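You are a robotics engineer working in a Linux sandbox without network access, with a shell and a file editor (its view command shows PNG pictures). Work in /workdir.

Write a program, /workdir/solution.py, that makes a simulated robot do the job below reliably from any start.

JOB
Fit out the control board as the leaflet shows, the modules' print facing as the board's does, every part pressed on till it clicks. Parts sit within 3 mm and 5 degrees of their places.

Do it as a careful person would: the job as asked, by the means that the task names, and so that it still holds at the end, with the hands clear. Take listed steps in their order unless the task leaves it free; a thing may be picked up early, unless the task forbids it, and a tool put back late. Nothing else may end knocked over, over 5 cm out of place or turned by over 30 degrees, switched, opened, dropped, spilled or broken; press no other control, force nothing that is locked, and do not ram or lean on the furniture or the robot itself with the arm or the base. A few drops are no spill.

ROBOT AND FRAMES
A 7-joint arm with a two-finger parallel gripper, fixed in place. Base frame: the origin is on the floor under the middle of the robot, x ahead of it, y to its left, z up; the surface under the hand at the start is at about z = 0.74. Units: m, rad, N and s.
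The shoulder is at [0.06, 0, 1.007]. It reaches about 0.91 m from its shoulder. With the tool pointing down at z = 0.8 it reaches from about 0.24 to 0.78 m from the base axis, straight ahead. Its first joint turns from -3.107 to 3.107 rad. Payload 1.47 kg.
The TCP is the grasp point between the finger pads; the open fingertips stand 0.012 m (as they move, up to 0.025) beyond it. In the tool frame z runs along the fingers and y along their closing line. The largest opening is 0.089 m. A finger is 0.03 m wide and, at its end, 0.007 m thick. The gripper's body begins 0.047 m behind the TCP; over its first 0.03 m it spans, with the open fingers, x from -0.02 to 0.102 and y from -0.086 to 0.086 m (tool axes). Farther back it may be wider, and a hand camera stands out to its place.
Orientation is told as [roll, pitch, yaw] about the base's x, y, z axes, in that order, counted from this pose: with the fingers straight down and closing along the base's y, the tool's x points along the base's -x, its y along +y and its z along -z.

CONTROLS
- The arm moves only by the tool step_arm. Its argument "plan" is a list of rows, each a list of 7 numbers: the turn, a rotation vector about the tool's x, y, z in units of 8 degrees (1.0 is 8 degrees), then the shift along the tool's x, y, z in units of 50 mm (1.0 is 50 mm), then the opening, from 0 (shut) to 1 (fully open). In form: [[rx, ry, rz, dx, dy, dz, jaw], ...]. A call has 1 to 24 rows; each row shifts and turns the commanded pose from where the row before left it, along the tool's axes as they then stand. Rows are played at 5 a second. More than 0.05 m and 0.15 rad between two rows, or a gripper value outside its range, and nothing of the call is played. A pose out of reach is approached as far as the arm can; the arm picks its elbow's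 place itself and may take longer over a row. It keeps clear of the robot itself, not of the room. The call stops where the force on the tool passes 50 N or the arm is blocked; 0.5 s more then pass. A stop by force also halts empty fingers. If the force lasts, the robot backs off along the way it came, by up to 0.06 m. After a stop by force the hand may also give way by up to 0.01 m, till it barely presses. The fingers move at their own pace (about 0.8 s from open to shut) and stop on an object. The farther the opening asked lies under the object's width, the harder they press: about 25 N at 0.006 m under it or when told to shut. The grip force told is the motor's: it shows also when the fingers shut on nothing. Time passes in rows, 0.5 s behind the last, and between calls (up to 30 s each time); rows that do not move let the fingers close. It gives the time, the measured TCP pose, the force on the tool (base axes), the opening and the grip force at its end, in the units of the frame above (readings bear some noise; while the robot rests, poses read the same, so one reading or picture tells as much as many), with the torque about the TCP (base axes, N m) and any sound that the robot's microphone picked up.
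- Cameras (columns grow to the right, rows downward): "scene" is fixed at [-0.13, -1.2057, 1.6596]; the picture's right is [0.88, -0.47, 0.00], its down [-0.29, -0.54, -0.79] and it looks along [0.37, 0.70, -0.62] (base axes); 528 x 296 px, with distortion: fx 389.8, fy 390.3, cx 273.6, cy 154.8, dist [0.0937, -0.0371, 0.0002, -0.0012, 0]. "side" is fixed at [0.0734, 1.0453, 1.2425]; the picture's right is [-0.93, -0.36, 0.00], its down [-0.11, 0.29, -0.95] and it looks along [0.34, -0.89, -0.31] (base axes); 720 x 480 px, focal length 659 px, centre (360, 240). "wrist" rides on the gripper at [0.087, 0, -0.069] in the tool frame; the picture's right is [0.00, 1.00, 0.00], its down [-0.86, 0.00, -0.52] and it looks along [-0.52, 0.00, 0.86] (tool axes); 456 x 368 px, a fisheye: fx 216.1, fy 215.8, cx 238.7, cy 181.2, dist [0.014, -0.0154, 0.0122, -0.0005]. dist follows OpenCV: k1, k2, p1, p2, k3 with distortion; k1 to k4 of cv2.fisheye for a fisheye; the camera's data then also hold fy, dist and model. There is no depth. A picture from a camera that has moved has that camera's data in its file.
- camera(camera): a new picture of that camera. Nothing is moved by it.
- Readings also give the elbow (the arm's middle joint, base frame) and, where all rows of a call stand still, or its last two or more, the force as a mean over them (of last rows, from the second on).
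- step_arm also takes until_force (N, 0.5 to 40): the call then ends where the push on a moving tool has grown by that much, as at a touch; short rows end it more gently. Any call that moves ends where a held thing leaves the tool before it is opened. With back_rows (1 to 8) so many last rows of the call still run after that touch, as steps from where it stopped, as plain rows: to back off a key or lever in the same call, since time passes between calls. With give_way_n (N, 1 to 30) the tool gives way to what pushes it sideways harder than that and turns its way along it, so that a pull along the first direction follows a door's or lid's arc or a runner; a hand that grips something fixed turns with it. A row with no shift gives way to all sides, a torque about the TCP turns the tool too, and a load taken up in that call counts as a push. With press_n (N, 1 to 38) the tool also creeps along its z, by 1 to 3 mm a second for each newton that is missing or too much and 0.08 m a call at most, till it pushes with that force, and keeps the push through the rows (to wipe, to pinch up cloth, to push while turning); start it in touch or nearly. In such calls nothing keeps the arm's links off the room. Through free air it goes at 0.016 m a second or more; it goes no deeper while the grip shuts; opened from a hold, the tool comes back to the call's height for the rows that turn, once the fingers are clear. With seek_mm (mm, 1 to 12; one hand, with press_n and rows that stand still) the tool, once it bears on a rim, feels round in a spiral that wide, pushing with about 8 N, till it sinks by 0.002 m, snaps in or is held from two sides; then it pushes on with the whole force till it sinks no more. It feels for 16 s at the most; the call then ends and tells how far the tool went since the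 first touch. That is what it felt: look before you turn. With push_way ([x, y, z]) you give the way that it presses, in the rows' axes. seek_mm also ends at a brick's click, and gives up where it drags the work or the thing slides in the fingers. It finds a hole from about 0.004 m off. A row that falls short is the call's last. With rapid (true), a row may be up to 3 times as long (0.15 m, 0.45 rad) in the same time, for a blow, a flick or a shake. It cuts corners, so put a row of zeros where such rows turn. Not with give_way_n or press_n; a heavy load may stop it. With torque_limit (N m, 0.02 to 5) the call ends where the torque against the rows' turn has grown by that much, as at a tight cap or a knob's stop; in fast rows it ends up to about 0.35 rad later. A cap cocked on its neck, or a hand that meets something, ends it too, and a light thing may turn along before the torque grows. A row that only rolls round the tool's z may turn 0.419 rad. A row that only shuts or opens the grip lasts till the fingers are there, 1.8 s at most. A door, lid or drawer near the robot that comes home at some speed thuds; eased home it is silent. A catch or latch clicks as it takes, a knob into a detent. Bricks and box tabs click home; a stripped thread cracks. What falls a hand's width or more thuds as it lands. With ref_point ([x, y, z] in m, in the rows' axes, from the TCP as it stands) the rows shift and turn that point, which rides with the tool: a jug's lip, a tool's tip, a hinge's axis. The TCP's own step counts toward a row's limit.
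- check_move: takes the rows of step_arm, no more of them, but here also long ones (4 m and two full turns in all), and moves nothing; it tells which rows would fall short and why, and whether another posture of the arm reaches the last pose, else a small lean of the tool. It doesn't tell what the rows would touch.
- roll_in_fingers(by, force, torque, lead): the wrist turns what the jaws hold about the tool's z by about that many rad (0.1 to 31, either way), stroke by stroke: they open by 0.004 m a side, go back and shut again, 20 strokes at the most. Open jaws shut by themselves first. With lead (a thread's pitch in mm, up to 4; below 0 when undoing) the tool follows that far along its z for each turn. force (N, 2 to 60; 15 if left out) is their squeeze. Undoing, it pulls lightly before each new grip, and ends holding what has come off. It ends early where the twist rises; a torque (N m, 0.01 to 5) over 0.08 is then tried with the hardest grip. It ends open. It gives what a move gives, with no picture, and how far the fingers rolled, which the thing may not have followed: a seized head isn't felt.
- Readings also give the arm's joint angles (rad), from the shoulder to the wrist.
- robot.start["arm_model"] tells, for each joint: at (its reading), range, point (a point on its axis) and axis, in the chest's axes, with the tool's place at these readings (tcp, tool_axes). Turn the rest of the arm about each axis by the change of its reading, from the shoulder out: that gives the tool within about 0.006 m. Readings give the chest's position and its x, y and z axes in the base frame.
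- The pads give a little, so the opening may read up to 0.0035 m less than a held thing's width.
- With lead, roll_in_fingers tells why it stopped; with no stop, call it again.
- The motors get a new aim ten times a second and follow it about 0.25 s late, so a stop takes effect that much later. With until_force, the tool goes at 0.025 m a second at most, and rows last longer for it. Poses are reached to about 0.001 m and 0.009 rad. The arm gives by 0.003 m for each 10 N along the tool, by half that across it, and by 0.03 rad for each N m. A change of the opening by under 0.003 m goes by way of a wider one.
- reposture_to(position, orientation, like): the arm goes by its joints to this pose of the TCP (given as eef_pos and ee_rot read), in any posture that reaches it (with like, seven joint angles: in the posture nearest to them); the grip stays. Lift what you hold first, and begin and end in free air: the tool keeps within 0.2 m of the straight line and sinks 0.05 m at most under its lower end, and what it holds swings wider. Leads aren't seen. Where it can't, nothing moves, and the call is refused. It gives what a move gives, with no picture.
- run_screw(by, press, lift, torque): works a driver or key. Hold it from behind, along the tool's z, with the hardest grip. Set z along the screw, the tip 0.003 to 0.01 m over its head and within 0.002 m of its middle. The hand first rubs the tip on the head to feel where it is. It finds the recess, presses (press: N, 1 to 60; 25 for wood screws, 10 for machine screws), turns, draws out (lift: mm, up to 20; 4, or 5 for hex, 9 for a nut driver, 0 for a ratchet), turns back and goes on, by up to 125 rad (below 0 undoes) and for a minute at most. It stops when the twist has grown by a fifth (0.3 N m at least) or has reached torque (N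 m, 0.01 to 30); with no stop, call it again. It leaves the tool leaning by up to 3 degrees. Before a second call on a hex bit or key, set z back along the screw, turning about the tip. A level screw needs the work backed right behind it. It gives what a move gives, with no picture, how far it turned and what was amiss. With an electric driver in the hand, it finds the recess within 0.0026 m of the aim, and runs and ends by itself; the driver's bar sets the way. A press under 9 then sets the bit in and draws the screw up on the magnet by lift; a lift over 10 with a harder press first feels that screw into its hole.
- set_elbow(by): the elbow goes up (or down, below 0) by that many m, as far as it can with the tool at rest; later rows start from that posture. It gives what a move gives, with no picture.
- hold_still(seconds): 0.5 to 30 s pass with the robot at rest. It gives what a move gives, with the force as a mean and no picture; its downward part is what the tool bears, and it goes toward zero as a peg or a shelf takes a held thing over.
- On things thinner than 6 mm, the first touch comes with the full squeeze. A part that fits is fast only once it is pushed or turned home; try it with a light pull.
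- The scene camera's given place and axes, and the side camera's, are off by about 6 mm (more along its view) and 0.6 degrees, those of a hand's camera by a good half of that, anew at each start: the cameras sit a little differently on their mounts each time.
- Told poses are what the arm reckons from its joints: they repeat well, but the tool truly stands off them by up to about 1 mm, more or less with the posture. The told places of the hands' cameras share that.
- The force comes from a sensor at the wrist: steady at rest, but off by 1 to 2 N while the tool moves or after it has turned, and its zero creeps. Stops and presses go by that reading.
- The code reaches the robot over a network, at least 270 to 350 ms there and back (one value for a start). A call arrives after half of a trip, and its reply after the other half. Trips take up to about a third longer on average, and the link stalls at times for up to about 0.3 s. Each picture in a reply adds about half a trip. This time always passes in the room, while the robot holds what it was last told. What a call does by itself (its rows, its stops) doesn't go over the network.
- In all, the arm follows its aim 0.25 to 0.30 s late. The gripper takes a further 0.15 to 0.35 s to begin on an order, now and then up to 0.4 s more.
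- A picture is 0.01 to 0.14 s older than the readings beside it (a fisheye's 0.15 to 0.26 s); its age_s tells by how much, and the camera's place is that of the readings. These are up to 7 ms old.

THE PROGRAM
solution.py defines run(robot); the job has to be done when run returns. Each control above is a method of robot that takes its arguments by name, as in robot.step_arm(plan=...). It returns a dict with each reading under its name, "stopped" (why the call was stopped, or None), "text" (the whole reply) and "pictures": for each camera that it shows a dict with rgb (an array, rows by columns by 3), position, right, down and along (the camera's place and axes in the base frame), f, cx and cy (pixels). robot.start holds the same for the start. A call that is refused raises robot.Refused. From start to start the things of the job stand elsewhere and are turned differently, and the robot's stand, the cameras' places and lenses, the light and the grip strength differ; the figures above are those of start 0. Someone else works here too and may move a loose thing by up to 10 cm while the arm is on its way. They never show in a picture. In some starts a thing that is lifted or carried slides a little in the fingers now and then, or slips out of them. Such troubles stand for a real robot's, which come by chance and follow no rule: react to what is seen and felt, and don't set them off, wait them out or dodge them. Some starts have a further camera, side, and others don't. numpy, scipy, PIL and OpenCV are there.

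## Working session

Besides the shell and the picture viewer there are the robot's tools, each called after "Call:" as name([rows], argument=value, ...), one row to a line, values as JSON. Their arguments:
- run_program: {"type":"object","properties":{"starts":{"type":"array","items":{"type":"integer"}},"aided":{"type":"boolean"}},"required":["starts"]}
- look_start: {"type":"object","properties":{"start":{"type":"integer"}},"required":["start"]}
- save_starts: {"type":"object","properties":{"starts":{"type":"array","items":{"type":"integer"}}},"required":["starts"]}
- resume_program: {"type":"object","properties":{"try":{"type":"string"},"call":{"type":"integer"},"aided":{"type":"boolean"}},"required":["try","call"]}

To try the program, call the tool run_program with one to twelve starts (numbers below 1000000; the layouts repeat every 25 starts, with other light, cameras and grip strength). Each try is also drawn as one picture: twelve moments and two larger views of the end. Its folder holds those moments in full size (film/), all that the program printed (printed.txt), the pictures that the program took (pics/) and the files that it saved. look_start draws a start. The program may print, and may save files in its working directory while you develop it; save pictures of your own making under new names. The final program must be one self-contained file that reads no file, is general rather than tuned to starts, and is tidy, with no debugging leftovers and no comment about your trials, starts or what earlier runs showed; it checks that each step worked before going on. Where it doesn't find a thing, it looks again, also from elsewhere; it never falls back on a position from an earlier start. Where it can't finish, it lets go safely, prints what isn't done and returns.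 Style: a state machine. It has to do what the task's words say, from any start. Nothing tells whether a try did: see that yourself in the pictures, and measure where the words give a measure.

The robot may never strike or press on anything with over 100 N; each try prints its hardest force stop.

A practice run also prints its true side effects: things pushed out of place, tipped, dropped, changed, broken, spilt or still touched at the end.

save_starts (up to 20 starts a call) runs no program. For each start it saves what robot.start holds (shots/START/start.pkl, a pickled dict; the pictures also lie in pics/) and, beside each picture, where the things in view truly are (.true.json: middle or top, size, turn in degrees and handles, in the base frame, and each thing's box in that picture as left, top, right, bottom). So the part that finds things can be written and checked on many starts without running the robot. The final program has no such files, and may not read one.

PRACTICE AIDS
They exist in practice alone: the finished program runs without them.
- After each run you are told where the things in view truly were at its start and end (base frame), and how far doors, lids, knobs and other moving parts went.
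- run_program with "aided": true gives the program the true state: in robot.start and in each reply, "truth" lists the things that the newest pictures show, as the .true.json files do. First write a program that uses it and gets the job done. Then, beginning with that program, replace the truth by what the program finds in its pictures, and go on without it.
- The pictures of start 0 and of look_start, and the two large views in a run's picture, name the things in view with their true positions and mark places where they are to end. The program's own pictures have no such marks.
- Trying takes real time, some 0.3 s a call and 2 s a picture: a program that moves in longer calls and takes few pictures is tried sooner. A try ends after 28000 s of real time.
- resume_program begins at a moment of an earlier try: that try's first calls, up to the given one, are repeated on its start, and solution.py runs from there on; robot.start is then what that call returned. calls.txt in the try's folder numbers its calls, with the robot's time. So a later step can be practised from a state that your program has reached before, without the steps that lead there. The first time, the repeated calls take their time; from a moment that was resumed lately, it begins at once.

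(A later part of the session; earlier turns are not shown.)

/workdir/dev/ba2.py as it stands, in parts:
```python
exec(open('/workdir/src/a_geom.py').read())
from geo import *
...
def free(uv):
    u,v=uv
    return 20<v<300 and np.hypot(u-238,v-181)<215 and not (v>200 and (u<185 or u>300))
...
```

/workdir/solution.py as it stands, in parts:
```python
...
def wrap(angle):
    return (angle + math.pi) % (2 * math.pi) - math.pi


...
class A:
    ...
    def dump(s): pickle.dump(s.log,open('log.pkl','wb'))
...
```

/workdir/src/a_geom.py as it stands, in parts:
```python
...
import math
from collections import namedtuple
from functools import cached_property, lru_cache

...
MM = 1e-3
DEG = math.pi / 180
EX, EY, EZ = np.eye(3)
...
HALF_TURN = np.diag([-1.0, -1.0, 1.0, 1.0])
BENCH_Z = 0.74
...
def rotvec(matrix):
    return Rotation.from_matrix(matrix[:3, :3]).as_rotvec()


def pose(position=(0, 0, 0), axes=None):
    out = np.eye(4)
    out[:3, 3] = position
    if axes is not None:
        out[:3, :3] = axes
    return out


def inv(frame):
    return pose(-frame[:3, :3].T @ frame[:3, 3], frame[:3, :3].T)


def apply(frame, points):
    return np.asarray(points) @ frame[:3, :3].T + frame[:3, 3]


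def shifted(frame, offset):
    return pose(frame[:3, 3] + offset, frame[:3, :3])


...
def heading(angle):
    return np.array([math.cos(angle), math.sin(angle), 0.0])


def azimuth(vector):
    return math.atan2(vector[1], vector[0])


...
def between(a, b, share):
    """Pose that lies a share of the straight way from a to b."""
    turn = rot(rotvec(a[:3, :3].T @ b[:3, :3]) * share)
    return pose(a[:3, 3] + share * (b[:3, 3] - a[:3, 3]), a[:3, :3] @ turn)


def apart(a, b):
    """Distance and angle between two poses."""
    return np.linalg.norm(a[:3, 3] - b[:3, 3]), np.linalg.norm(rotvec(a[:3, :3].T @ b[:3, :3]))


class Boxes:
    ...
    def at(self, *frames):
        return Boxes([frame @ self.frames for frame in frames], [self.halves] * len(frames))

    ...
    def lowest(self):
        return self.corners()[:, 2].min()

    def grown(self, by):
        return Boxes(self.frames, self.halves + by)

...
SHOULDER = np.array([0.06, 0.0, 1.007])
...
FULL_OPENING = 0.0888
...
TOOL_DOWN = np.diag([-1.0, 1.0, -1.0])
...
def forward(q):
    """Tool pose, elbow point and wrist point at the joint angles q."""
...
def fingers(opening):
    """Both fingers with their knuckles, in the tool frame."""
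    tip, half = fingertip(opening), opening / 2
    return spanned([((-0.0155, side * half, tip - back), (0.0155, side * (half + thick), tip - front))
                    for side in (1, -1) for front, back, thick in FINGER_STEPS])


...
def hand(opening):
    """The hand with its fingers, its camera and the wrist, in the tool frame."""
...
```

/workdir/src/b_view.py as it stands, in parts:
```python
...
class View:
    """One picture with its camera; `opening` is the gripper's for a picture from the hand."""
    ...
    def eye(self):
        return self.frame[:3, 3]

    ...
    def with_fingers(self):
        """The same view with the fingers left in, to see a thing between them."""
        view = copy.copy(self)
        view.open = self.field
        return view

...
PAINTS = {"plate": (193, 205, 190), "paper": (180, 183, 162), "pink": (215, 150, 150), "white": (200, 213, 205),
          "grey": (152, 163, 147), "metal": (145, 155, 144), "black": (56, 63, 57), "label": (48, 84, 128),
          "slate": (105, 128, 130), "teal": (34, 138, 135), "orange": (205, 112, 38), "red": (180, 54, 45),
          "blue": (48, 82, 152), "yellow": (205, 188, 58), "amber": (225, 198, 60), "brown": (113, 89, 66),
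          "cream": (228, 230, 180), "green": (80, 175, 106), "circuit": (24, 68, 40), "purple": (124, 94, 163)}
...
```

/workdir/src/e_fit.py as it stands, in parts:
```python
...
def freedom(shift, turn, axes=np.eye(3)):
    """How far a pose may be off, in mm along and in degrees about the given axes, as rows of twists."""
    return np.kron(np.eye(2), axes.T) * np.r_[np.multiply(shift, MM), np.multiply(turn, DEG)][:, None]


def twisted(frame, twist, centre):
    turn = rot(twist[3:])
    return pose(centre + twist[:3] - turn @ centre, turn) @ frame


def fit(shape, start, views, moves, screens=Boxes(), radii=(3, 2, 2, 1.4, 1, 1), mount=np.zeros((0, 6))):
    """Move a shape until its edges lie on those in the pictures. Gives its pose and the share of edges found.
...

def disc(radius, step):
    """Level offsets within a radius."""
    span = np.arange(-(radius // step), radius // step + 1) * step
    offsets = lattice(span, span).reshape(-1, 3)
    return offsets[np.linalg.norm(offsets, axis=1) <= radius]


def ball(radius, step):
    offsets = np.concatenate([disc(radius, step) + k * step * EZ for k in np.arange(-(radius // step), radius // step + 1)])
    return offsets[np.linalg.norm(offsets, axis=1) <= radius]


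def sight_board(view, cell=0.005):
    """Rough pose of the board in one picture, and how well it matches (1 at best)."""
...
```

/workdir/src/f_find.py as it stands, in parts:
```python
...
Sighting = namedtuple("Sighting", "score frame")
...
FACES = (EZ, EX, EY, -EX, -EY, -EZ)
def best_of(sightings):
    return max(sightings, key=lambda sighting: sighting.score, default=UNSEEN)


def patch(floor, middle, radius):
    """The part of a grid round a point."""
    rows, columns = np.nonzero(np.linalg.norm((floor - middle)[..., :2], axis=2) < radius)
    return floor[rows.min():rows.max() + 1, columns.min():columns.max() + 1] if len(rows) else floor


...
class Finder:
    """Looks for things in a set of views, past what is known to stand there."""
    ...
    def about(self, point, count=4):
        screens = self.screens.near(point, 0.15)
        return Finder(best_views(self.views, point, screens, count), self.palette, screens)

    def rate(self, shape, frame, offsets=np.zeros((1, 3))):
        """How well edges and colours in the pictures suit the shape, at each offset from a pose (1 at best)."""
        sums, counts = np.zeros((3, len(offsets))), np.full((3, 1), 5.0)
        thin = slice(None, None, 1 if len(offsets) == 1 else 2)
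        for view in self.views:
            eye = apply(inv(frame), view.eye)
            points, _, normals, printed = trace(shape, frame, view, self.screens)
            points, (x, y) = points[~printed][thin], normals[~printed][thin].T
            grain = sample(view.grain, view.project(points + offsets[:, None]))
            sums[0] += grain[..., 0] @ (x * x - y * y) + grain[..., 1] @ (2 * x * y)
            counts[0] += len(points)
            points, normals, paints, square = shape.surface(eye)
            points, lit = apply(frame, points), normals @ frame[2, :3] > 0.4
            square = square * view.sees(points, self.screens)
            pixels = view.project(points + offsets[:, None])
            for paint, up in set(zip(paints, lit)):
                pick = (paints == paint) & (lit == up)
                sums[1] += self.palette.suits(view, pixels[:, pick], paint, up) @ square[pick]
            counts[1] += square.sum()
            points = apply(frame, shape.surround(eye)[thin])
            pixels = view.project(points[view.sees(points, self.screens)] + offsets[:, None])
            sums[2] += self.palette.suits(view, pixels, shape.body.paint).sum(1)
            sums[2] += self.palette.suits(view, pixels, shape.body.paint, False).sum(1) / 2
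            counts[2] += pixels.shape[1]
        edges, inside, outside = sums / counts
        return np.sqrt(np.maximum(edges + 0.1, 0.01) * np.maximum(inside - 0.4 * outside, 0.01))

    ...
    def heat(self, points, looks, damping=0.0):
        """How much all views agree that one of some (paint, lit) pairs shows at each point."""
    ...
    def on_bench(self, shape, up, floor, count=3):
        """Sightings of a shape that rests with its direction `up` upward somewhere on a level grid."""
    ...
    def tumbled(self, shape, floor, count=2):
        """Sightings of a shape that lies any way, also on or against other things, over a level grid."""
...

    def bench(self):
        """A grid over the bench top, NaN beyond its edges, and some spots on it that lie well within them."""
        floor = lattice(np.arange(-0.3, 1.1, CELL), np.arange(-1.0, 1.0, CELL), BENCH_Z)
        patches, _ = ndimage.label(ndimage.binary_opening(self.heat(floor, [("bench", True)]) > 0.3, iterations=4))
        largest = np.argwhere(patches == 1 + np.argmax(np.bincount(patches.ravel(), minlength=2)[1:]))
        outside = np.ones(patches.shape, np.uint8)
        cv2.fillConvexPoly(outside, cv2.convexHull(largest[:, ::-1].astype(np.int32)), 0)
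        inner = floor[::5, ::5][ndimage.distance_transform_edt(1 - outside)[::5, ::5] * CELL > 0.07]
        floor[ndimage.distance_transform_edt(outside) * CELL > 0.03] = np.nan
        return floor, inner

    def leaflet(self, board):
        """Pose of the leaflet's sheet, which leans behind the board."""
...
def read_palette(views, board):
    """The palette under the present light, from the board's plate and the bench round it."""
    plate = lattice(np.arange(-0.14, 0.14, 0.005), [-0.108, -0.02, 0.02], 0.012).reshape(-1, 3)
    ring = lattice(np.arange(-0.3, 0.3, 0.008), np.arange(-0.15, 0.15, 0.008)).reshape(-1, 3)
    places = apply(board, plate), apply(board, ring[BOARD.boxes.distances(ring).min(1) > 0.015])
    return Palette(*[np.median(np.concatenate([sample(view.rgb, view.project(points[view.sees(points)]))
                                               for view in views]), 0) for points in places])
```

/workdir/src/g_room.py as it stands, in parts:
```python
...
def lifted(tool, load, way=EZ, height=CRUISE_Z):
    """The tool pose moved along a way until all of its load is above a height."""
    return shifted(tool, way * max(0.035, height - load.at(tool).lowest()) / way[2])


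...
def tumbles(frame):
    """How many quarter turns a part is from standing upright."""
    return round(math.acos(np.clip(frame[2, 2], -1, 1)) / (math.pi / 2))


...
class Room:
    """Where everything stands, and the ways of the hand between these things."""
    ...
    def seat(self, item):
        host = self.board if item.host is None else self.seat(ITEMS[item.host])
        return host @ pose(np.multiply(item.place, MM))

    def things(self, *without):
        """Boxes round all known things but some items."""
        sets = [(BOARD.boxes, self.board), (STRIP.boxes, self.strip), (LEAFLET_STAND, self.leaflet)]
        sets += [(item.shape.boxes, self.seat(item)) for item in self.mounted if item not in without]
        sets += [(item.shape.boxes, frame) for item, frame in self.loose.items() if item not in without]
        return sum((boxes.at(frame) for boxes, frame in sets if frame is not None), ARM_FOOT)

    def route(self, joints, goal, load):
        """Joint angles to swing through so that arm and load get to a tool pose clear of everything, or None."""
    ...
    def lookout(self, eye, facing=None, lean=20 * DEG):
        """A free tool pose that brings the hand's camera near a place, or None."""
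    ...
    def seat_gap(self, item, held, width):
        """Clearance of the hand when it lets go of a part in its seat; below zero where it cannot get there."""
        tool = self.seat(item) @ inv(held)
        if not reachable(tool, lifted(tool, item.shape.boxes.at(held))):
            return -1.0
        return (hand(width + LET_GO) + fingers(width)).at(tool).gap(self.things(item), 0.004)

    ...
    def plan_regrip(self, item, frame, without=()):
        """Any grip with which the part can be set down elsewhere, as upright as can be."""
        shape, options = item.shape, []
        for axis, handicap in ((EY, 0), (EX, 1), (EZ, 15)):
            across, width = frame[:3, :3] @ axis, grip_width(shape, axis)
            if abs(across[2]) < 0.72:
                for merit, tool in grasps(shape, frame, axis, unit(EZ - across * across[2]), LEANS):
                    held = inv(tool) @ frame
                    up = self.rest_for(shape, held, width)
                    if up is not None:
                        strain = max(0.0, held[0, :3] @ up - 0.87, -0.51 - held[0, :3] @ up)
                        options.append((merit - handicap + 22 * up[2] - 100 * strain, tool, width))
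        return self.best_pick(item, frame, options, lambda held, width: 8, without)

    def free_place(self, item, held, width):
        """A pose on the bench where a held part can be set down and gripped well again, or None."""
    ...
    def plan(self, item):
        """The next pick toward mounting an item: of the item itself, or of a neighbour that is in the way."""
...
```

View /workdir/v/a.png

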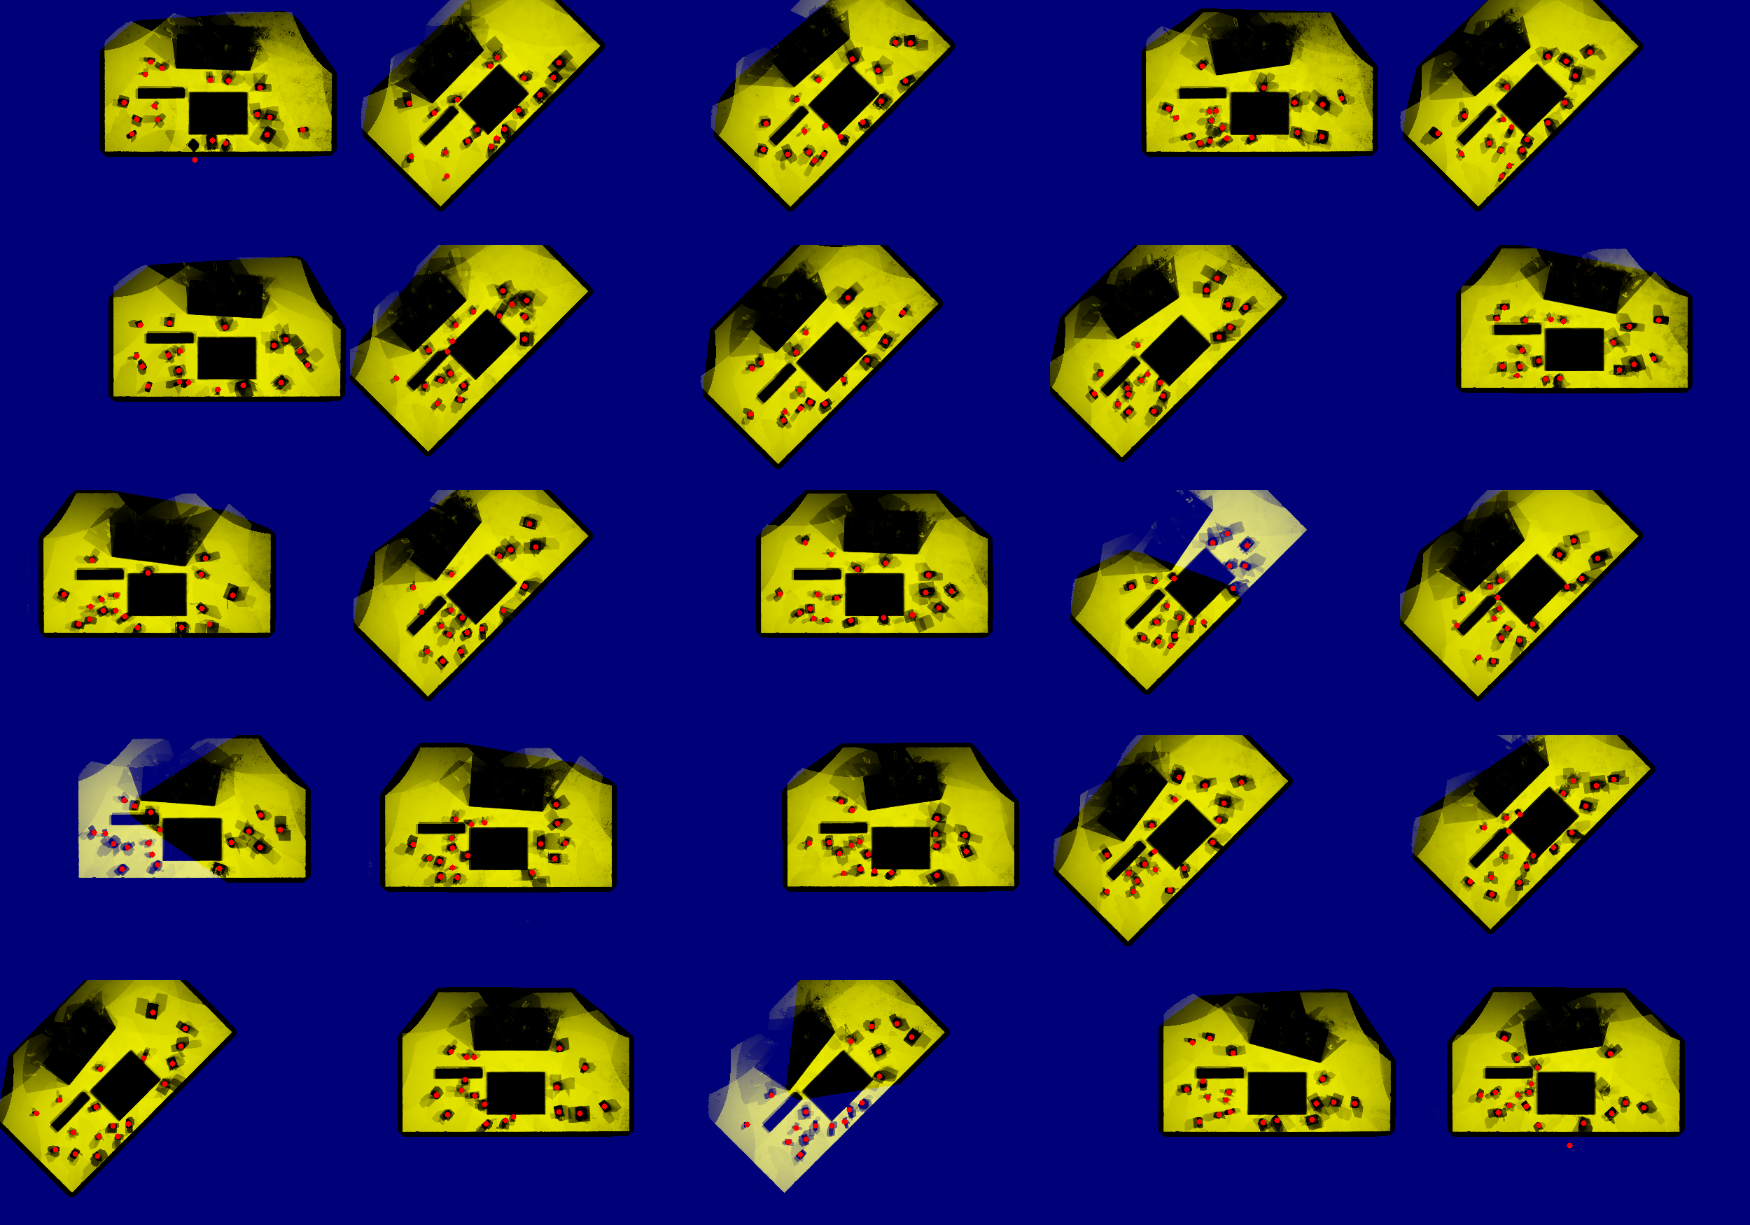

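```bash
cd /workdir; python - <<'E'
p='src/f_find.py'; s=open(p).read()
a=s.index('        patches, _ = ndimage.label'); b=s.index('        inner = floor')
s=s[:a]+'''        green = ndimage.binary_opening(self.heat(floor, [("bench", True)]) > 0.35, iterations=6)
        outside = np.ones(green.shape, np.uint8)
        cv2.fillConvexPoly(outside, cv2.convexHull(np.argwhere(green)[:, ::-1].astype(np.int32)), 0)
'''+s[b:]
s=s.replace('''    def bench(self):''','''    def in_hand(self, shape, frame, tool):
        """Sighting of a held part that is expected at a pose but may have slid or turned between the pads."""
        def fitted(start, shift, turn):
            moves = freedom((shift + 1, 0.5, shift), (0.3, turn, 0.3), tool[:3, :3])
            start = fit(shape, start, self.views, moves, self.screens, radii=(2.5, 2, 1.4, 1))[0]
            return Sighting(float(self.rate(shape, start)[0]), start)

        frames = [twisted(frame, np.r_[0, 0, 0, tool[:3, 1] * angle], apply(frame, shape.middle))
                  for angle in np.arange(-32, 33, 4) * DEG]
        offsets = disc(0.015, 0.0012)[:, :2] @ tool[:3, [0, 2]].T
        steady = fitted(frame, 0.3, 0.3)
        slid = best_of(fitted(start, 1.5, 2) for start in self.search(shape, frames, offsets, keep=3))
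        return slid if slid.score > steady.score + 0.06 else steady

    def bench(self):''')
open(p,'w').write(s)
E
cat > src/h_arm.py <<'E'


# --------------------------------------------------------------------------- the robot

ROW_TURN = 8 * DEG
ROW_SHIFT = 0.05
MOST_ROWS = 24
GIVE = np.array([0.15, 0.15, 0.3]) * MM


class Arm:
    """The robot's controls in terms of poses, with its latest readings."""

    def __init__(self, robot):
        self.robot = robot
        self.correction = np.eye(4)
        self.clicked = False
        self.note(robot.start)
        self.opening = self.width

    def note(self, reply):
        self.tool = pose(reply["eef_pos"], Rotation.from_euler("xyz", reply["ee_rot"]).as_matrix() @ TOOL_DOWN)
        self.joints = np.array(reply["joint angles"])
        self.force = np.array(reply.get("mean force", reply["force"]))
        self.width = reply["width"]
        self.clicked |= any(sound in str(reply.get("heard")) for sound in ("snap", "click"))
        return reply["stopped"] is None

    def look(self):
        reply = self.robot.camera(camera="wrist")
        self.note(reply)
        view = View(reply["pictures"]["wrist"], self.width, self.correction)
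        self.tool = view.tool
        return view

    def play(self, steps, **options):
        """Play some relative poses as rows; tells whether all of them ran."""
        jaw = min(1.0, self.opening / FULL_OPENING)
        rows = [np.r_[rotvec(step) / ROW_TURN, step[:3, 3] / ROW_SHIFT, jaw].tolist() for step in steps]
        return all(self.note(self.robot.step_arm(plan=rows[k:k + MOST_ROWS], **options))
                   for k in range(0, len(rows), MOST_ROWS))

    def line(self, goal, stride=0.02, **options):
        distance, angle = apart(self.tool, goal)
        shares = np.linspace(0, 1, 2 + int(max(distance / stride, angle / 0.06)))
        tools = [between(self.tool, goal, share) for share in shares]
        return self.play([inv(a) @ b for a, b in zip(tools, tools[1:])], **options)

    def feel(self, goal, stride=0.02, force=6.0):
        """Go straight toward a pose until something is touched; tells whether the way was free."""
        return self.line(goal, stride, until_force=force)

    def swing(self, joints):
        """Go by the joints, in legs that stay near their straight lines."""
        legs = 1 + int(abs(joints[0] - self.joints[0]) / 1.2)
        for q in np.linspace(self.joints, joints, legs + 1)[1:]:
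            tool = forward(q)[0]
            turn = Rotation.from_matrix(tool[:3, :3] @ TOOL_DOWN).as_euler("xyz")
            try:
                reply = self.robot.reposture_to(position=tool[:3, 3].tolist(), orientation=turn.tolist(), like=q.tolist())
            except self.robot.Refused:
                return False
            if not self.note(reply):
                return False
        return True

    def grip(self, opening):
        self.opening = opening
        self.play([np.eye(4)])

    def press(self, force, way, seconds=1.2, **options):
        self.play([np.eye(4)] * round(5 * seconds), press_n=force, push_way=(way @ self.tool[:3, :3]).tolist(), **options)

    def relax(self, idle_force):
        """Take back the load that the arm's give has stored."""
        load = (self.force - idle_force) @ self.tool[:3, :3]
        if np.linalg.norm(load) > 2.5:
            self.play([pose(load * GIVE)])
E
cat > src/i_job.py <<'E'


# --------------------------------------------------------------------------- the job

State = Enum("State", "FIND_BOARD SURVEY CHOOSE SEARCH APPROACH GRASP CARRY SET_DOWN ALIGN PRESS RETRY RELEASE "
                      "INSPECT FINISH DONE")
SURE, LIKELY, FAINT = 0.6, 0.42, 0.33
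BOARD_EYES = ((-0.07, 0.0, 90), (0.0, -0.02, 0), (0.07, 0.0, -90))
BENCH_EYES = ((0.25, -0.1), (0.48, -0.08), (0.4, 0.17), (0.1, 0.16),
              (-0.2, 0.16), (-0.45, 0.17), (-0.5, -0.08), (-0.27, -0.08))
PRESS_FORCES = (10, 16, 22)
MOST_PICKS, MOST_SEARCHES, MOST_FITTINGS = 12, 12, 5


class Job:
    """The state machine: each state is a method that does one step, checks it and gives the next state."""

    def __init__(self, robot):
        self.robot, self.arm, self.room = robot, Arm(robot), Room()
        self.palette = None
        self.views = []
        self.hints = {}
        self.tries = Counter()
        self.given_up = {}
        self.move = self.held = self.target = self.idle_force = None
        self.fittings = 0

    def run(self):
        state = State.FIND_BOARD
        while state is not State.DONE:
            state = getattr(self, state.name.lower())()

    # ----- helpers

    def again(self, what, most):
        """Count a try at something; tells whether it is still allowed."""
        self.tries[what] += 1
        return self.tries[what] <= most

    def finder(self, views, *without):
        return Finder(views, self.palette, self.room.things(*without))

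    def load(self):
        """Boxes round the hand and what it holds."""
        boxes = hand(round(self.arm.width, 3))
        return boxes if self.held is None else boxes + self.move.item.shape.boxes.at(self.held)

    def holding(self):
        return abs(self.arm.width - self.move.width + 0.001) < 0.0035

    def travel(self, goal):
        stops = None if goal is None else self.room.route(self.arm.joints, goal, self.load())
        return stops is not None and all(map(self.arm.swing, stops))

    def rise(self):
        self.arm.line(lifted(self.arm.tool, self.load()))

    def look_from(self, tools):
        return [self.arm.look() for tool in tools if self.travel(tool)]

    def board_views(self, height):
        board = self.room.board
        return self.look_from(self.room.lookout(apply(board, [x, y, height]), azimuth(board[:3, 1]) + turn * DEG)
                              for x, y, turn in BOARD_EYES)

    def board_guesses(self):
        """Rough poses of the board: from the fixed cameras, then from the hand held high."""
        fixed = [sight_board(View(picture)) for name, picture in self.robot.start["pictures"].items() if name != "wrist"]
        yield from (board for match, board in sorted(fixed, key=lambda guess: -guess[0]) if match > 0.5)
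        for bearing in np.array([0, 40, 80, -40, -80]) * DEG:
            for view in self.look_from([self.room.lookout(SHOULDER + 0.45 * heading(bearing) + 0.2 * EZ)]):
                match, board = sight_board(view)
                if match > 0.42:
                    yield board

    def missing(self):
        """The parts whose place is not known, the largest first."""
        known = [*self.room.loose, *self.room.mounted, *self.given_up]
        return sorted((item for item in KIT if item not in known), key=lambda item: -np.prod(item.shape.half))

    def lose(self, item, near):
        """Forget where a part is and note where to look for it."""
        self.room.loose.pop(item, None)
        self.hints[item] = near

    def take_stock(self, views):
        """Forget the loose parts that some views show not to be in their places any more."""
        for item, frame in list(self.room.loose.items()):
            middle = apply(frame, item.shape.middle)
            finder = self.finder([view for view in views if np.linalg.norm(view.eye - middle) < 0.36], item).about(middle)
            if len(finder.views) > 1 and finder.rate(item.shape, frame, disc(0.002, 0.001)).max() < LIKELY:
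                self.lose(item, middle)

    def follow_part(self):
        """Look at the part to be picked and aim at where it shows; tells whether it is still there."""
        move = self.move
        shape, frame = move.item.shape, self.room.loose[move.item]
        finder = self.finder([self.arm.look()], move.item)
        seen = fit(shape, frame, finder.views, freedom((1, 1, 0), (0, 0, 2)), finder.screens)[0]
        distance, angle = apart(frame, seen)
        if finder.rate(shape, seen)[0] < FAINT or distance > 0.004 or angle > 8 * DEG:
            return False
        self.room.loose[move.item] = seen
        self.move = move._replace(tool=seen @ inv(frame) @ move.tool)
        return True

    def follow_hold(self):
        """Look at the held part and note where it is in the hand; gives the view, or None if the part is gone."""
        view = self.arm.look()
        if not self.holding():
            return None
        finder = Finder([view.with_fingers()], self.palette, fingers(self.move.width + 0.002).at(view.tool))
        self.held = inv(view.tool) @ finder.in_hand(self.move.item.shape, view.tool @ self.held, view.tool).frame
        return view

    def follow_seat(self, view):
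        """Aim at the seat as a view from above it shows it, which takes out the arm's own small errors."""
        room, item = self.room, self.move.item
        screens = sum((other.shape.boxes.at(room.seat(other)) for other in room.mounted),
                      item.shape.boxes.at(view.tool @ self.held)).grown(MM)
        board = fit(BOARD, room.board, [view], freedom((1, 1, 0), (0, 0, 0.1)), screens)[0]
        self.target = board @ inv(room.board) @ room.seat(item)

    def aim(self, above=0.0):
        """The tool pose that puts the held part some way over its target."""
        return shifted(self.target @ inv(self.held), above * EZ)

    def height(self):
        """How far the held part is over its target."""
        return (self.arm.tool @ self.held)[2, 3] - self.target[2, 3]

    def dropped(self):
        self.lose(self.move.item, (self.arm.tool @ self.held)[:3, 3])
        self.held = None
        self.arm.grip(self.move.width + LET_GO)
        self.rise()
        return State.CHOOSE

    # ----- states

    def find_board(self):
        """Find the board, and from close views of it the hand camera's seat, the light and the leaflet."""
        room = self.room
        for guess in self.board_guesses():
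            room.board = guess
            views = self.board_views(0.24)
            match, board = max(map(sight_board, views), key=lambda sighting: sighting[0], default=(0, None))
            if match < 0.3 or len(views) < 2:
                continue
            board = fit(BOARD, board, views, freedom((20, 20, 0), (0, 0, 5)), radii=(8, 6, 4, 3))[0]
            room.board, found, self.arm.correction = calibrate(board, views)
            if found > 0.4:
                self.palette, self.views = read_palette(views, room.board), views
                room.leaflet = self.finder(views).leaflet(room.board).frame
                return State.SURVEY
        room.board = None
        self.given_up = dict.fromkeys(KIT, "the board was not found")
        return State.FINISH

    def survey(self):
        """Look over the whole bench, each time from slightly other places, and find the missing parts."""
        room = self.room
        self.tries["survey"] += 1
        aside = 0.04 * heading(2.4 * self.tries["survey"]) * (self.tries["survey"] > 1)
        views = (self.views or self.board_views(0.27)) + self.look_from(
            room.lookout(apply(room.board, [x, y, 0.3]) + aside) for x, y in BENCH_EYES)
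        self.views = []
        if room.floor is None:
            room.board, _, self.arm.correction = calibrate(room.board, views)
            self.palette = read_palette(views, room.board)
            room.floor, room.bare = self.finder(views).bench()
        room.strip = None
        strip = self.finder(views).strip(room.floor)
        room.strip = strip.frame if strip.score > LIKELY else None
        self.take_stock(views)
        for count in (2, 5):
            for item in self.missing():
                finder = self.finder(views)
                best = best_of(sighting for up in FACES[:3 if item.host else 1]
                               for sighting in finder.on_bench(item.shape, up, room.floor, count))
                if best.score > SURE:
                    room.loose[item] = best.frame
        for item in self.missing():
            best = self.finder(views).anywhere(item.shape, room.floor)
            if best.score > 0:
                self.hints[item] = apply(best.frame, item.shape.middle)
        return State.CHOOSE

    def choose(self):
        """Account for all parts, then plan a pick for the next one in the leaflet's order."""
        if self.missing():
            return State.SEARCH
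        item = next((item for item in KIT if item not in self.room.mounted and item not in self.given_up), None)
        if item is None:
            return State.INSPECT
        if item.host and ITEMS[item.host] not in self.room.mounted:
            self.given_up[item] = f"the {item.host} is not on the board"
        elif not self.again((item, "pick"), MOST_PICKS):
            self.given_up[item] = "it could not be gripped and pressed home"
        else:
            self.move = self.room.plan(item)
            if self.move is not None:
                return State.APPROACH
            self.lose(item, self.room.loose[item][:3, 3])
        return State.CHOOSE

    def search(self):
        """Look from three sides at where a missing part should be; with no such place, look everywhere."""
        item = self.missing()[0]
        if not self.again((item, "search"), MOST_SEARCHES):
            self.given_up[item] = "it was not found"
            return State.CHOOSE
        if item not in self.hints:
            return State.SURVEY
        spot = np.r_[self.hints.pop(item)[:2], BENCH_Z]
        bearing = azimuth(spot - SHOULDER) + 0.7 * (self.tries[item, "search"] - 1)
        views = self.look_from(self.room.lookout(spot + 0.21 * EZ + 0.075 * heading(bearing + turn))
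                               for turn in np.array([-110, 0, 110]) * DEG)
        self.take_stock(views)
        for other in self.missing():
            best = self.finder(views).anywhere(other.shape, patch(self.room.floor, spot, 0.16))
            if best.score > LIKELY:
                middle = apply(best.frame, other.shape.middle)
                if best.score > SURE or np.linalg.norm((middle - spot)[:2]) < 0.05:
                    self.room.loose[other] = best.frame
                else:
                    self.hints[other] = middle
        return State.CHOOSE

    def approach(self):
        """Bring the open fingers round the part, looking at it on the way."""
        arm, move = self.arm, self.move
        if self.travel(move.hover):
            arm.opening = move.opening
            top = apply(self.room.loose[move.item], move.item.shape.corners)[:, 2].max()
            near = lifted(move.tool, fingers(move.width), (move.hover - move.tool)[:3, 3], top + 0.012)
            if self.follow_part() and arm.feel(near) and self.follow_part() and arm.feel(self.move.tool, 0.004):
                return State.GRASP
            arm.line(move.hover)
        self.lose(move.item, self.room.loose[move.item][:3, 3])
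        return State.CHOOSE

    def grasp(self):
        """Shut the fingers, check by their opening that they hold the part, and lift it."""
        arm, move = self.arm, self.move
        frame = self.room.loose.pop(move.item)
        arm.grip(0.0)
        if not self.holding():
            arm.grip(move.opening)
            arm.line(move.hover)
            self.lose(move.item, frame[:3, 3])
            return State.CHOOSE
        self.held, self.target, self.fittings = inv(move.tool) @ frame, move.target, 0
        arm.line(move.hover, 0.012)
        return State.CARRY

    def carry(self):
        """Take the part to over its seat, or over a free place if it has to be gripped anew."""
        if not self.holding():
            return self.dropped()
        if self.move.target is None:
            self.target = self.room.free_place(self.move.item, self.held, self.move.width)
        if self.target is not None and self.travel(lifted(self.aim(), self.load())):
            return State.SET_DOWN if self.move.target is None else State.ALIGN
        if not self.holding():
            return self.dropped()
        self.move = self.move._replace(target=None)
        return State.CARRY if self.again("carry", 5) else State.FINISH

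    def set_down(self):
        """Stand the part on the bench and let go of it."""
        arm, room = self.arm, self.room
        if self.follow_hold() is None:
            return self.dropped()
        if arm.feel(self.aim(0.008)):
            if self.follow_hold() is None:
                return self.dropped()
            arm.feel(self.aim(-0.008), 0.0012, 3.0)
        if not self.holding():
            return self.dropped()
        if self.height() > 0.009 and self.again("set down", 6):
            room.bare = room.bare[np.linalg.norm((room.bare - self.target[:3, 3])[:, :2], axis=1) > 0.08]
            self.rise()
            return State.CARRY
        room.loose[self.move.item], self.held = self.target, None
        arm.grip(min(self.move.width + 2 * LET_GO, FULL_OPENING))
        self.rise()
        return State.CHOOSE

    def align(self):
        """Lower the part to just over its seat, measuring both on the way."""
        for above in (0.02, 0.009):
            view = self.follow_hold()
            if view is None:
                return self.dropped()
            self.follow_seat(view)
            if self.room.seat_gap(self.move.item, self.held, self.move.width) < 0 or self.held[2, 2] > -0.96:
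                self.fittings = MOST_FITTINGS
                return State.RETRY
            if not self.arm.feel(self.aim(above)) and self.height() > 0.014:
                return State.RETRY
        return State.PRESS

    def press(self):
        """Press the part home, harder by steps and only while it goes in, until it clicks."""
        arm, item = self.arm, self.move.item
        arm.clicked, self.idle_force = False, arm.force
        arm.feel(self.aim(-0.004), 0.0015, 5.0)
        if self.height() > 0.004 and self.holding() and (self.fittings or item not in KEYED_ONLY):
            arm.press(PRESS_FORCES[0], -EZ, seek_mm=4)
        for force in PRESS_FORCES:
            if arm.clicked or not self.holding():
                break
            arm.press(force, -EZ)
            if self.height() > 0.004:
                break
        return State.RELEASE if arm.clicked else State.RETRY

    def retry(self):
        """Lift a part that did not go in. Its key may be at the other end, so it is tried both ways round."""
        self.arm.relax(self.idle_force if self.idle_force is not None else self.arm.force)
        if not self.holding():
            return self.dropped()
        self.rise()
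        self.fittings += 1
        if self.fittings >= MOST_FITTINGS:
            self.move = self.move._replace(target=None)
        elif self.move.item in KEYED_ONLY or self.fittings % 2 == 0:
            self.held = self.held @ HALF_TURN
        return State.CARRY

    def release(self):
        """Let go of the part that has clicked, and draw the hand away."""
        self.arm.relax(self.idle_force)
        self.arm.grip(self.move.width + LET_GO)
        self.held = None
        self.rise()
        self.room.mounted.append(self.move.item)
        return State.CHOOSE

    def inspect(self):
        """Look at the board from three sides; a part that is not in its seat is done again."""
        room = self.room
        views = self.board_views(0.26)
        for item in list(room.mounted):
            if self.finder(views, item).rate(item.shape, room.seat(item), ball(0.002, 0.001)).max() < FAINT:
                room.mounted.remove(item)
                self.lose(item, room.seat(item)[:3, 3])
        return State.CHOOSE if self.missing() else State.FINISH

    def finish(self):
        """Leave the hand empty and clear, and tell what is not done."""
        if self.held is not None:
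            self.arm.feel(shifted(self.arm.tool, (BENCH_Z - self.load().at(self.arm.tool).lowest()) * EZ), force=3.0)
            self.dropped()
        if self.room.board is not None:
            self.travel(self.room.lookout(apply(self.room.board, [0.0, -0.05, 0.42])))
        for item in KIT:
            if item not in self.room.mounted:
                print(f"Not done: the {item.name} is not mounted; {self.given_up.get(item, 'the arm had no free way')}.")
        return State.DONE


def run(robot):
    Job(robot).run()
E
python - <<'E'
p='/workdir/src/a_geom.py'; s=open(p).read()
s=s.replace("from collections import namedtuple\n","from collections import Counter, namedtuple\nfrom enum import Enum\n")
open(p,'w').write(s)
p='/workdir/src/e_fit.py'; s=open(p).read()
s=s.replace('''def disc(''','''def calibrate(board, views):
    """The board's pose, the share of its edges found, and the correction for the camera's seat on the hand."""
    board, found = fit(BOARD, board, views, freedom((20, 20, 0.2), (0.05, 0.05, 5)), radii=(3, 3, 2, 2, 1.4, 1, 1),
                       mount=freedom((3, 3, 7), (0.4, 0.4, 0.4)))
    return board, found, inv(views[0].told) @ views[0].frame


def disc(''')
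open(p,'w').write(s)
p='/workdir/src/f_find.py'; s=open(p).read()
s=s.replace('''    def in_hand(''','''    def anywhere(self, shape, floor):
        """The best sighting of a shape in any pose; one that rests flat on the bench is preferred."""
        flat = best_of(sighting for up in FACES for sighting in self.on_bench(shape, up, floor))
        loose = best_of(self.tumbled(shape, floor))
        return loose if loose.score > flat.score + 0.06 else flat

    def in_hand(''')
open(p,'w').write(s)
E
grep -n "state, frame, found" -A3 src/e_fit.py; cat runs/006_start17/calls.txt | head -12; python - <<'E'
import pickle
L=pickle.load(open('/workdir/runs/006_start17/log.pkl','rb')); print(L[3]['truth'][:3] if L[3]['truth'] else None, L[3]['pic'].keys())
E
```

```text
50:    state, frame, found = np.zeros(count + len(mount)), start, 0.0
51-    for radius in radii:
52-        slopes, offsets, clarities = [np.zeros((0, len(state)))], [np.zeros(0)], [np.zeros(0)]
53-        for view in views:
1 2.1 s reposture_to
2 2.4 s camera
3 3.6 s step_arm
4 4.0 s camera
5 5.2 s step_arm
6 5.6 s camera
7 7.2 s step_arm
8 7.6 s camera
9 9.7 s step_arm
10 10.1 s camera
11 11.8 s step_arm
12 12.2 s camera
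[{'name': 'circuit breaker', 'centre': [0.423, 0.2, 0.775], 'size': [0.036, 0.05, 0.07], 'yaw': -174.0, 'tilt': 0, 'foot_top_z': [0.74, 0.809]}, {'name': 'power supply', 'centre': [0.532, -0.345, 0.776], 'size': [0.046, 0.05, 0.072], 'yaw': -3.0, 'tilt': 0, 'foot_top_z': [0.74, 0.811]}, {'name': 'logic controller', 'centre': [0.296, -0.355, 0.771], 'size': [0.07, 0.05, 0.062], 'yaw': -65.0, 'tilt': 0, 'foot_top_z': [0.74, 0.801]}] dict_keys(['position', 'right', 'down', 'along', 'f', 'cx', 'cy', 'fy', 'dist', 'model', 'age_s', 'rgb'])
```

```bash
cd /workdir; python - <<'E'
p='/workdir/src/e_fit.py'; s=open(p).read()
s=s.replace('''seat on the hand."""
    board, found''','''seat on the hand."""
    for view in views:
        view.frame = view.told
    board, found''')
open(p,'w').write(s)
E
cat > dev/debug.py <<'E'


import pickle, time, traceback, sys
np.set_printoptions(suppress=True, precision=1, linewidth=200)
LOG=[]; CALLS=[]; SNAP={}; ECHO=False; STOP_AFTER=18; LIMIT=2400
def log(*a):
    s=' '.join(str(x) for x in a); LOG.append(s)
    if ECHO: print(s,flush=True)
def six_(T): return np.r_[T[:3,3]/MM,rotvec(T)/DEG]
class Spy:
    def __init__(s,r): s.r=r; s.start=r.start; s.Refused=r.Refused; s.truth=None; s.clock=0; CALLS.append(('start',{},r.start))
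    def __getattr__(s,n):
        def f(**k):
            try: o=getattr(s.r,n)(**k)
            except s.Refused as e: CALLS.append((n,k,str(e))); log('   REFUSED',n,e); raise
            CALLS.append((n,k,o)); s.clock=o['clock']
            if o.get('truth'): s.truth=o['truth']
            ex={a:b for a,b in k.items() if a not in('plan','position','orientation','like','camera','push_way')}
            if o['stopped'] or o.get('heard') or 'press_n' in k or k.get('until_force',6)<6:
                j=s.job; h=''
                if j.held is not None and j.target is not None:
                    T=pose(o["eef_pos"], Rotation.from_euler("xyz", o["ee_rot"]).as_matrix() @ TOOL_DOWN); h=six_(inv(j.target)@T@j.held)
                log('    #%d'%(len(CALLS)-1),n,ex,'off',h,'F',o['force'],'w',o['width'],'heard',o.get('heard'),(o['stopped'] or '').replace('the force on the tool changed by as much as was asked; the commanded pose now lies on the row\'s line, as far along as the tool got','touch')[:230])
            return o
        return f
def true_of(j,item,frame):
    if not j.robot.truth: return ''
    c=apply(frame,item.shape.middle); t=min(j.robot.truth,key=lambda t:np.linalg.norm(c-t.get('centre',9)))
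    d=(np.array(t['centre'])-c)
    return '' if np.linalg.norm(d)>.02 else 'TRUE d%s yaw%.0f tilt%s'%(d@frame[:3,:3]/MM,wrap(t['yaw']*DEG-azimuth(frame[:3,0]))/DEG,t['tilt'])
_in_hand=Finder.in_hand
def in_hand_(self,*a):
    r=_in_hand(self,*a); Finder.last=r.score; return r
Finder.in_hand=in_hand_
_any=Finder.anywhere
def any_(self,shape,floor,*a):
    r=_any(self,shape,floor,*a); log('    anywhere',next(i.name for i in KIT if i.shape is shape),'%.2f'%r.score,'' if r.frame is None else (r.frame[:3,3]/MM,'up',r.frame[2,:3])); return r
Finder.anywhere=any_
class Dbg(Job):
    def follow_part(s,*a):
        it=s.move.item; f=s.room.loose[it]; look=s.arm.look; V=[]
        s.arm.look=lambda:(V.append(look()),V[-1])[1]
        r=Job.follow_part(s,*a); del s.arm.look; g=s.room.loose.get(it,f)
        log('    #%d part'%(len(CALLS)-1),r,'%.2f'%s.finder(V,it).rate(it.shape,g)[0],six_(inv(f)@g),true_of(s,it,g)); return r
    def follow_hold(s,*a):
        h=s.held; v=Job.follow_hold(s,*a)
        if v is None: log('    hold GONE',s.arm.width)
        else: log('    #%d hold %.2f'%(len(CALLS)-1,Finder.last),six_(inv(h)@s.held),true_of(s,s.move.item,v.tool@s.held))
        return v
    def follow_seat(s,v):
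        r=Job.follow_seat(s,v); log('      seat',six_(inv(s.room.seat(s.move.item))@s.target)[[0,1,2,5]],'part',six_(inv(s.target)@s.arm.tool@s.held)); return r
    def travel(s,g):
        n=len(CALLS); r=Job.travel(s,g)
        if not r or len(CALLS)-n>2: log('    travel',r,len(CALLS)-n,None if g is None else g[:3,3]/MM)
        return r
    def lose(s,item,near): log('    LOSE',item.name,near/MM); Job.lose(s,item,near)
    def snap(s):
        n=lambda k:k.name if isinstance(k,Item) else tuple(map(n,k)) if type(k) is tuple else k
        return copy.deepcopy(dict(board=s.room.board,strip=s.room.strip,leaflet=s.room.leaflet,loose={n(k):v for k,v in s.room.loose.items()},mounted=[n(k) for k in s.room.mounted],C=s.arm.correction,held=s.held,target=s.target,move=None if s.move is None else tuple(s.move._replace(item=s.move.item.name)),pal=None if s.palette is None else (PAINTS['plate']/s.palette.gain,s.palette.bench/s.palette.gain)))
    def run(s):
        state=State.FIND_BOARD; s.count=Counter()
        while state is not State.DONE:
            t=time.process_time(); s.count[state.name]+=1; SNAP[len(CALLS)-1]=s.snap()
            if state.name not in('CHOOSE','GRASP','CARRY','ALIGN','PRESS','RELEASE'):
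                m=s.move; x=''
                if state.name=='APPROACH': x='%s %s w%.0f o%.0f lean%.0f at %s'%(m.item.name,'MOUNT' if m.target is not None else 'REGRIP t%d'%tumbles(s.room.loose[m.item]),m.width/MM,m.opening/MM,np.arcsin(m.tool[2,0])/DEG,m.tool[:3,3]/MM)
                log('#%d %.0fs'%(len(CALLS)-1,s.robot.clock),state.name,x)
            prev=state; state=getattr(s,state.name.lower())()
            if prev.name=='SURVEY': log('    board',six_(s.room.board),'C',six_(s.arm.correction),'missing',[i.name for i in s.missing()],'cpu %.0f'%(time.process_time()-t))
            if prev.name=='GRASP': log('    grasp w',s.arm.width,CALLS[-1][2]['grasp_force'],state.name)
            if state is State.CHOOSE and (len(s.room.mounted)>=STOP_AFTER<18 or s.robot.clock>LIMIT): break
def run(robot):
    spy=Spy(robot); j=spy.job=Dbg(spy); t=time.time()
    try: j.run()
    except Exception: log(traceback.format_exc()); print(traceback.format_exc()[-600:])
    finally:
        if not ECHO:
            open('log.txt','w').write('\n'.join(LOG)+'\n'); pickle.dump((CALLS,SNAP),open('calls.pkl','wb'))
        print('mounted',len(j.room.mounted),'clock',spy.clock,'real %.0f'%(time.time()-t),{k:v for k,v in j.count.items() if k in('SURVEY','SEARCH','SET_DOWN','RETRY','APPROACH','PUSH')})
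E
cat > dev/build.sh <<'E'
#!/bin/bash
# build.sh [final | extra python lines]
cd /workdir; cat src/*.py > solution.py
if [ "$1" != final ]; then cat dev/debug.py >> solution.py; echo "$1" >> solution.py; fi
python -c "import solution" && wc -l solution.py; rm -rf __pycache__
E
cat > dev/replay.py <<'E'
exec(open('/workdir/dev/lib.py').read()); exec(open('/workdir/dev/debug.py').read())
ECHO=True
R,_=pickle.load(open(glob.glob('/workdir/runs/%s/calls.pkl'%sys.argv[1])[0],'rb'))
class Rep:
    class Refused(Exception): pass
    start=R[0][2]; i=0
    def __getattr__(s,n):
        def f(**k):
            s.i+=1; m,_,o=R[s.i]; assert m==n,(s.i,m,n)
            if isinstance(o,str): raise s.Refused(o)
            return o
        return f
run(Rep())
E
chmod +x dev/build.sh; dev/build.sh "LIMIT=900"
```

```text
1607 solution.py
```

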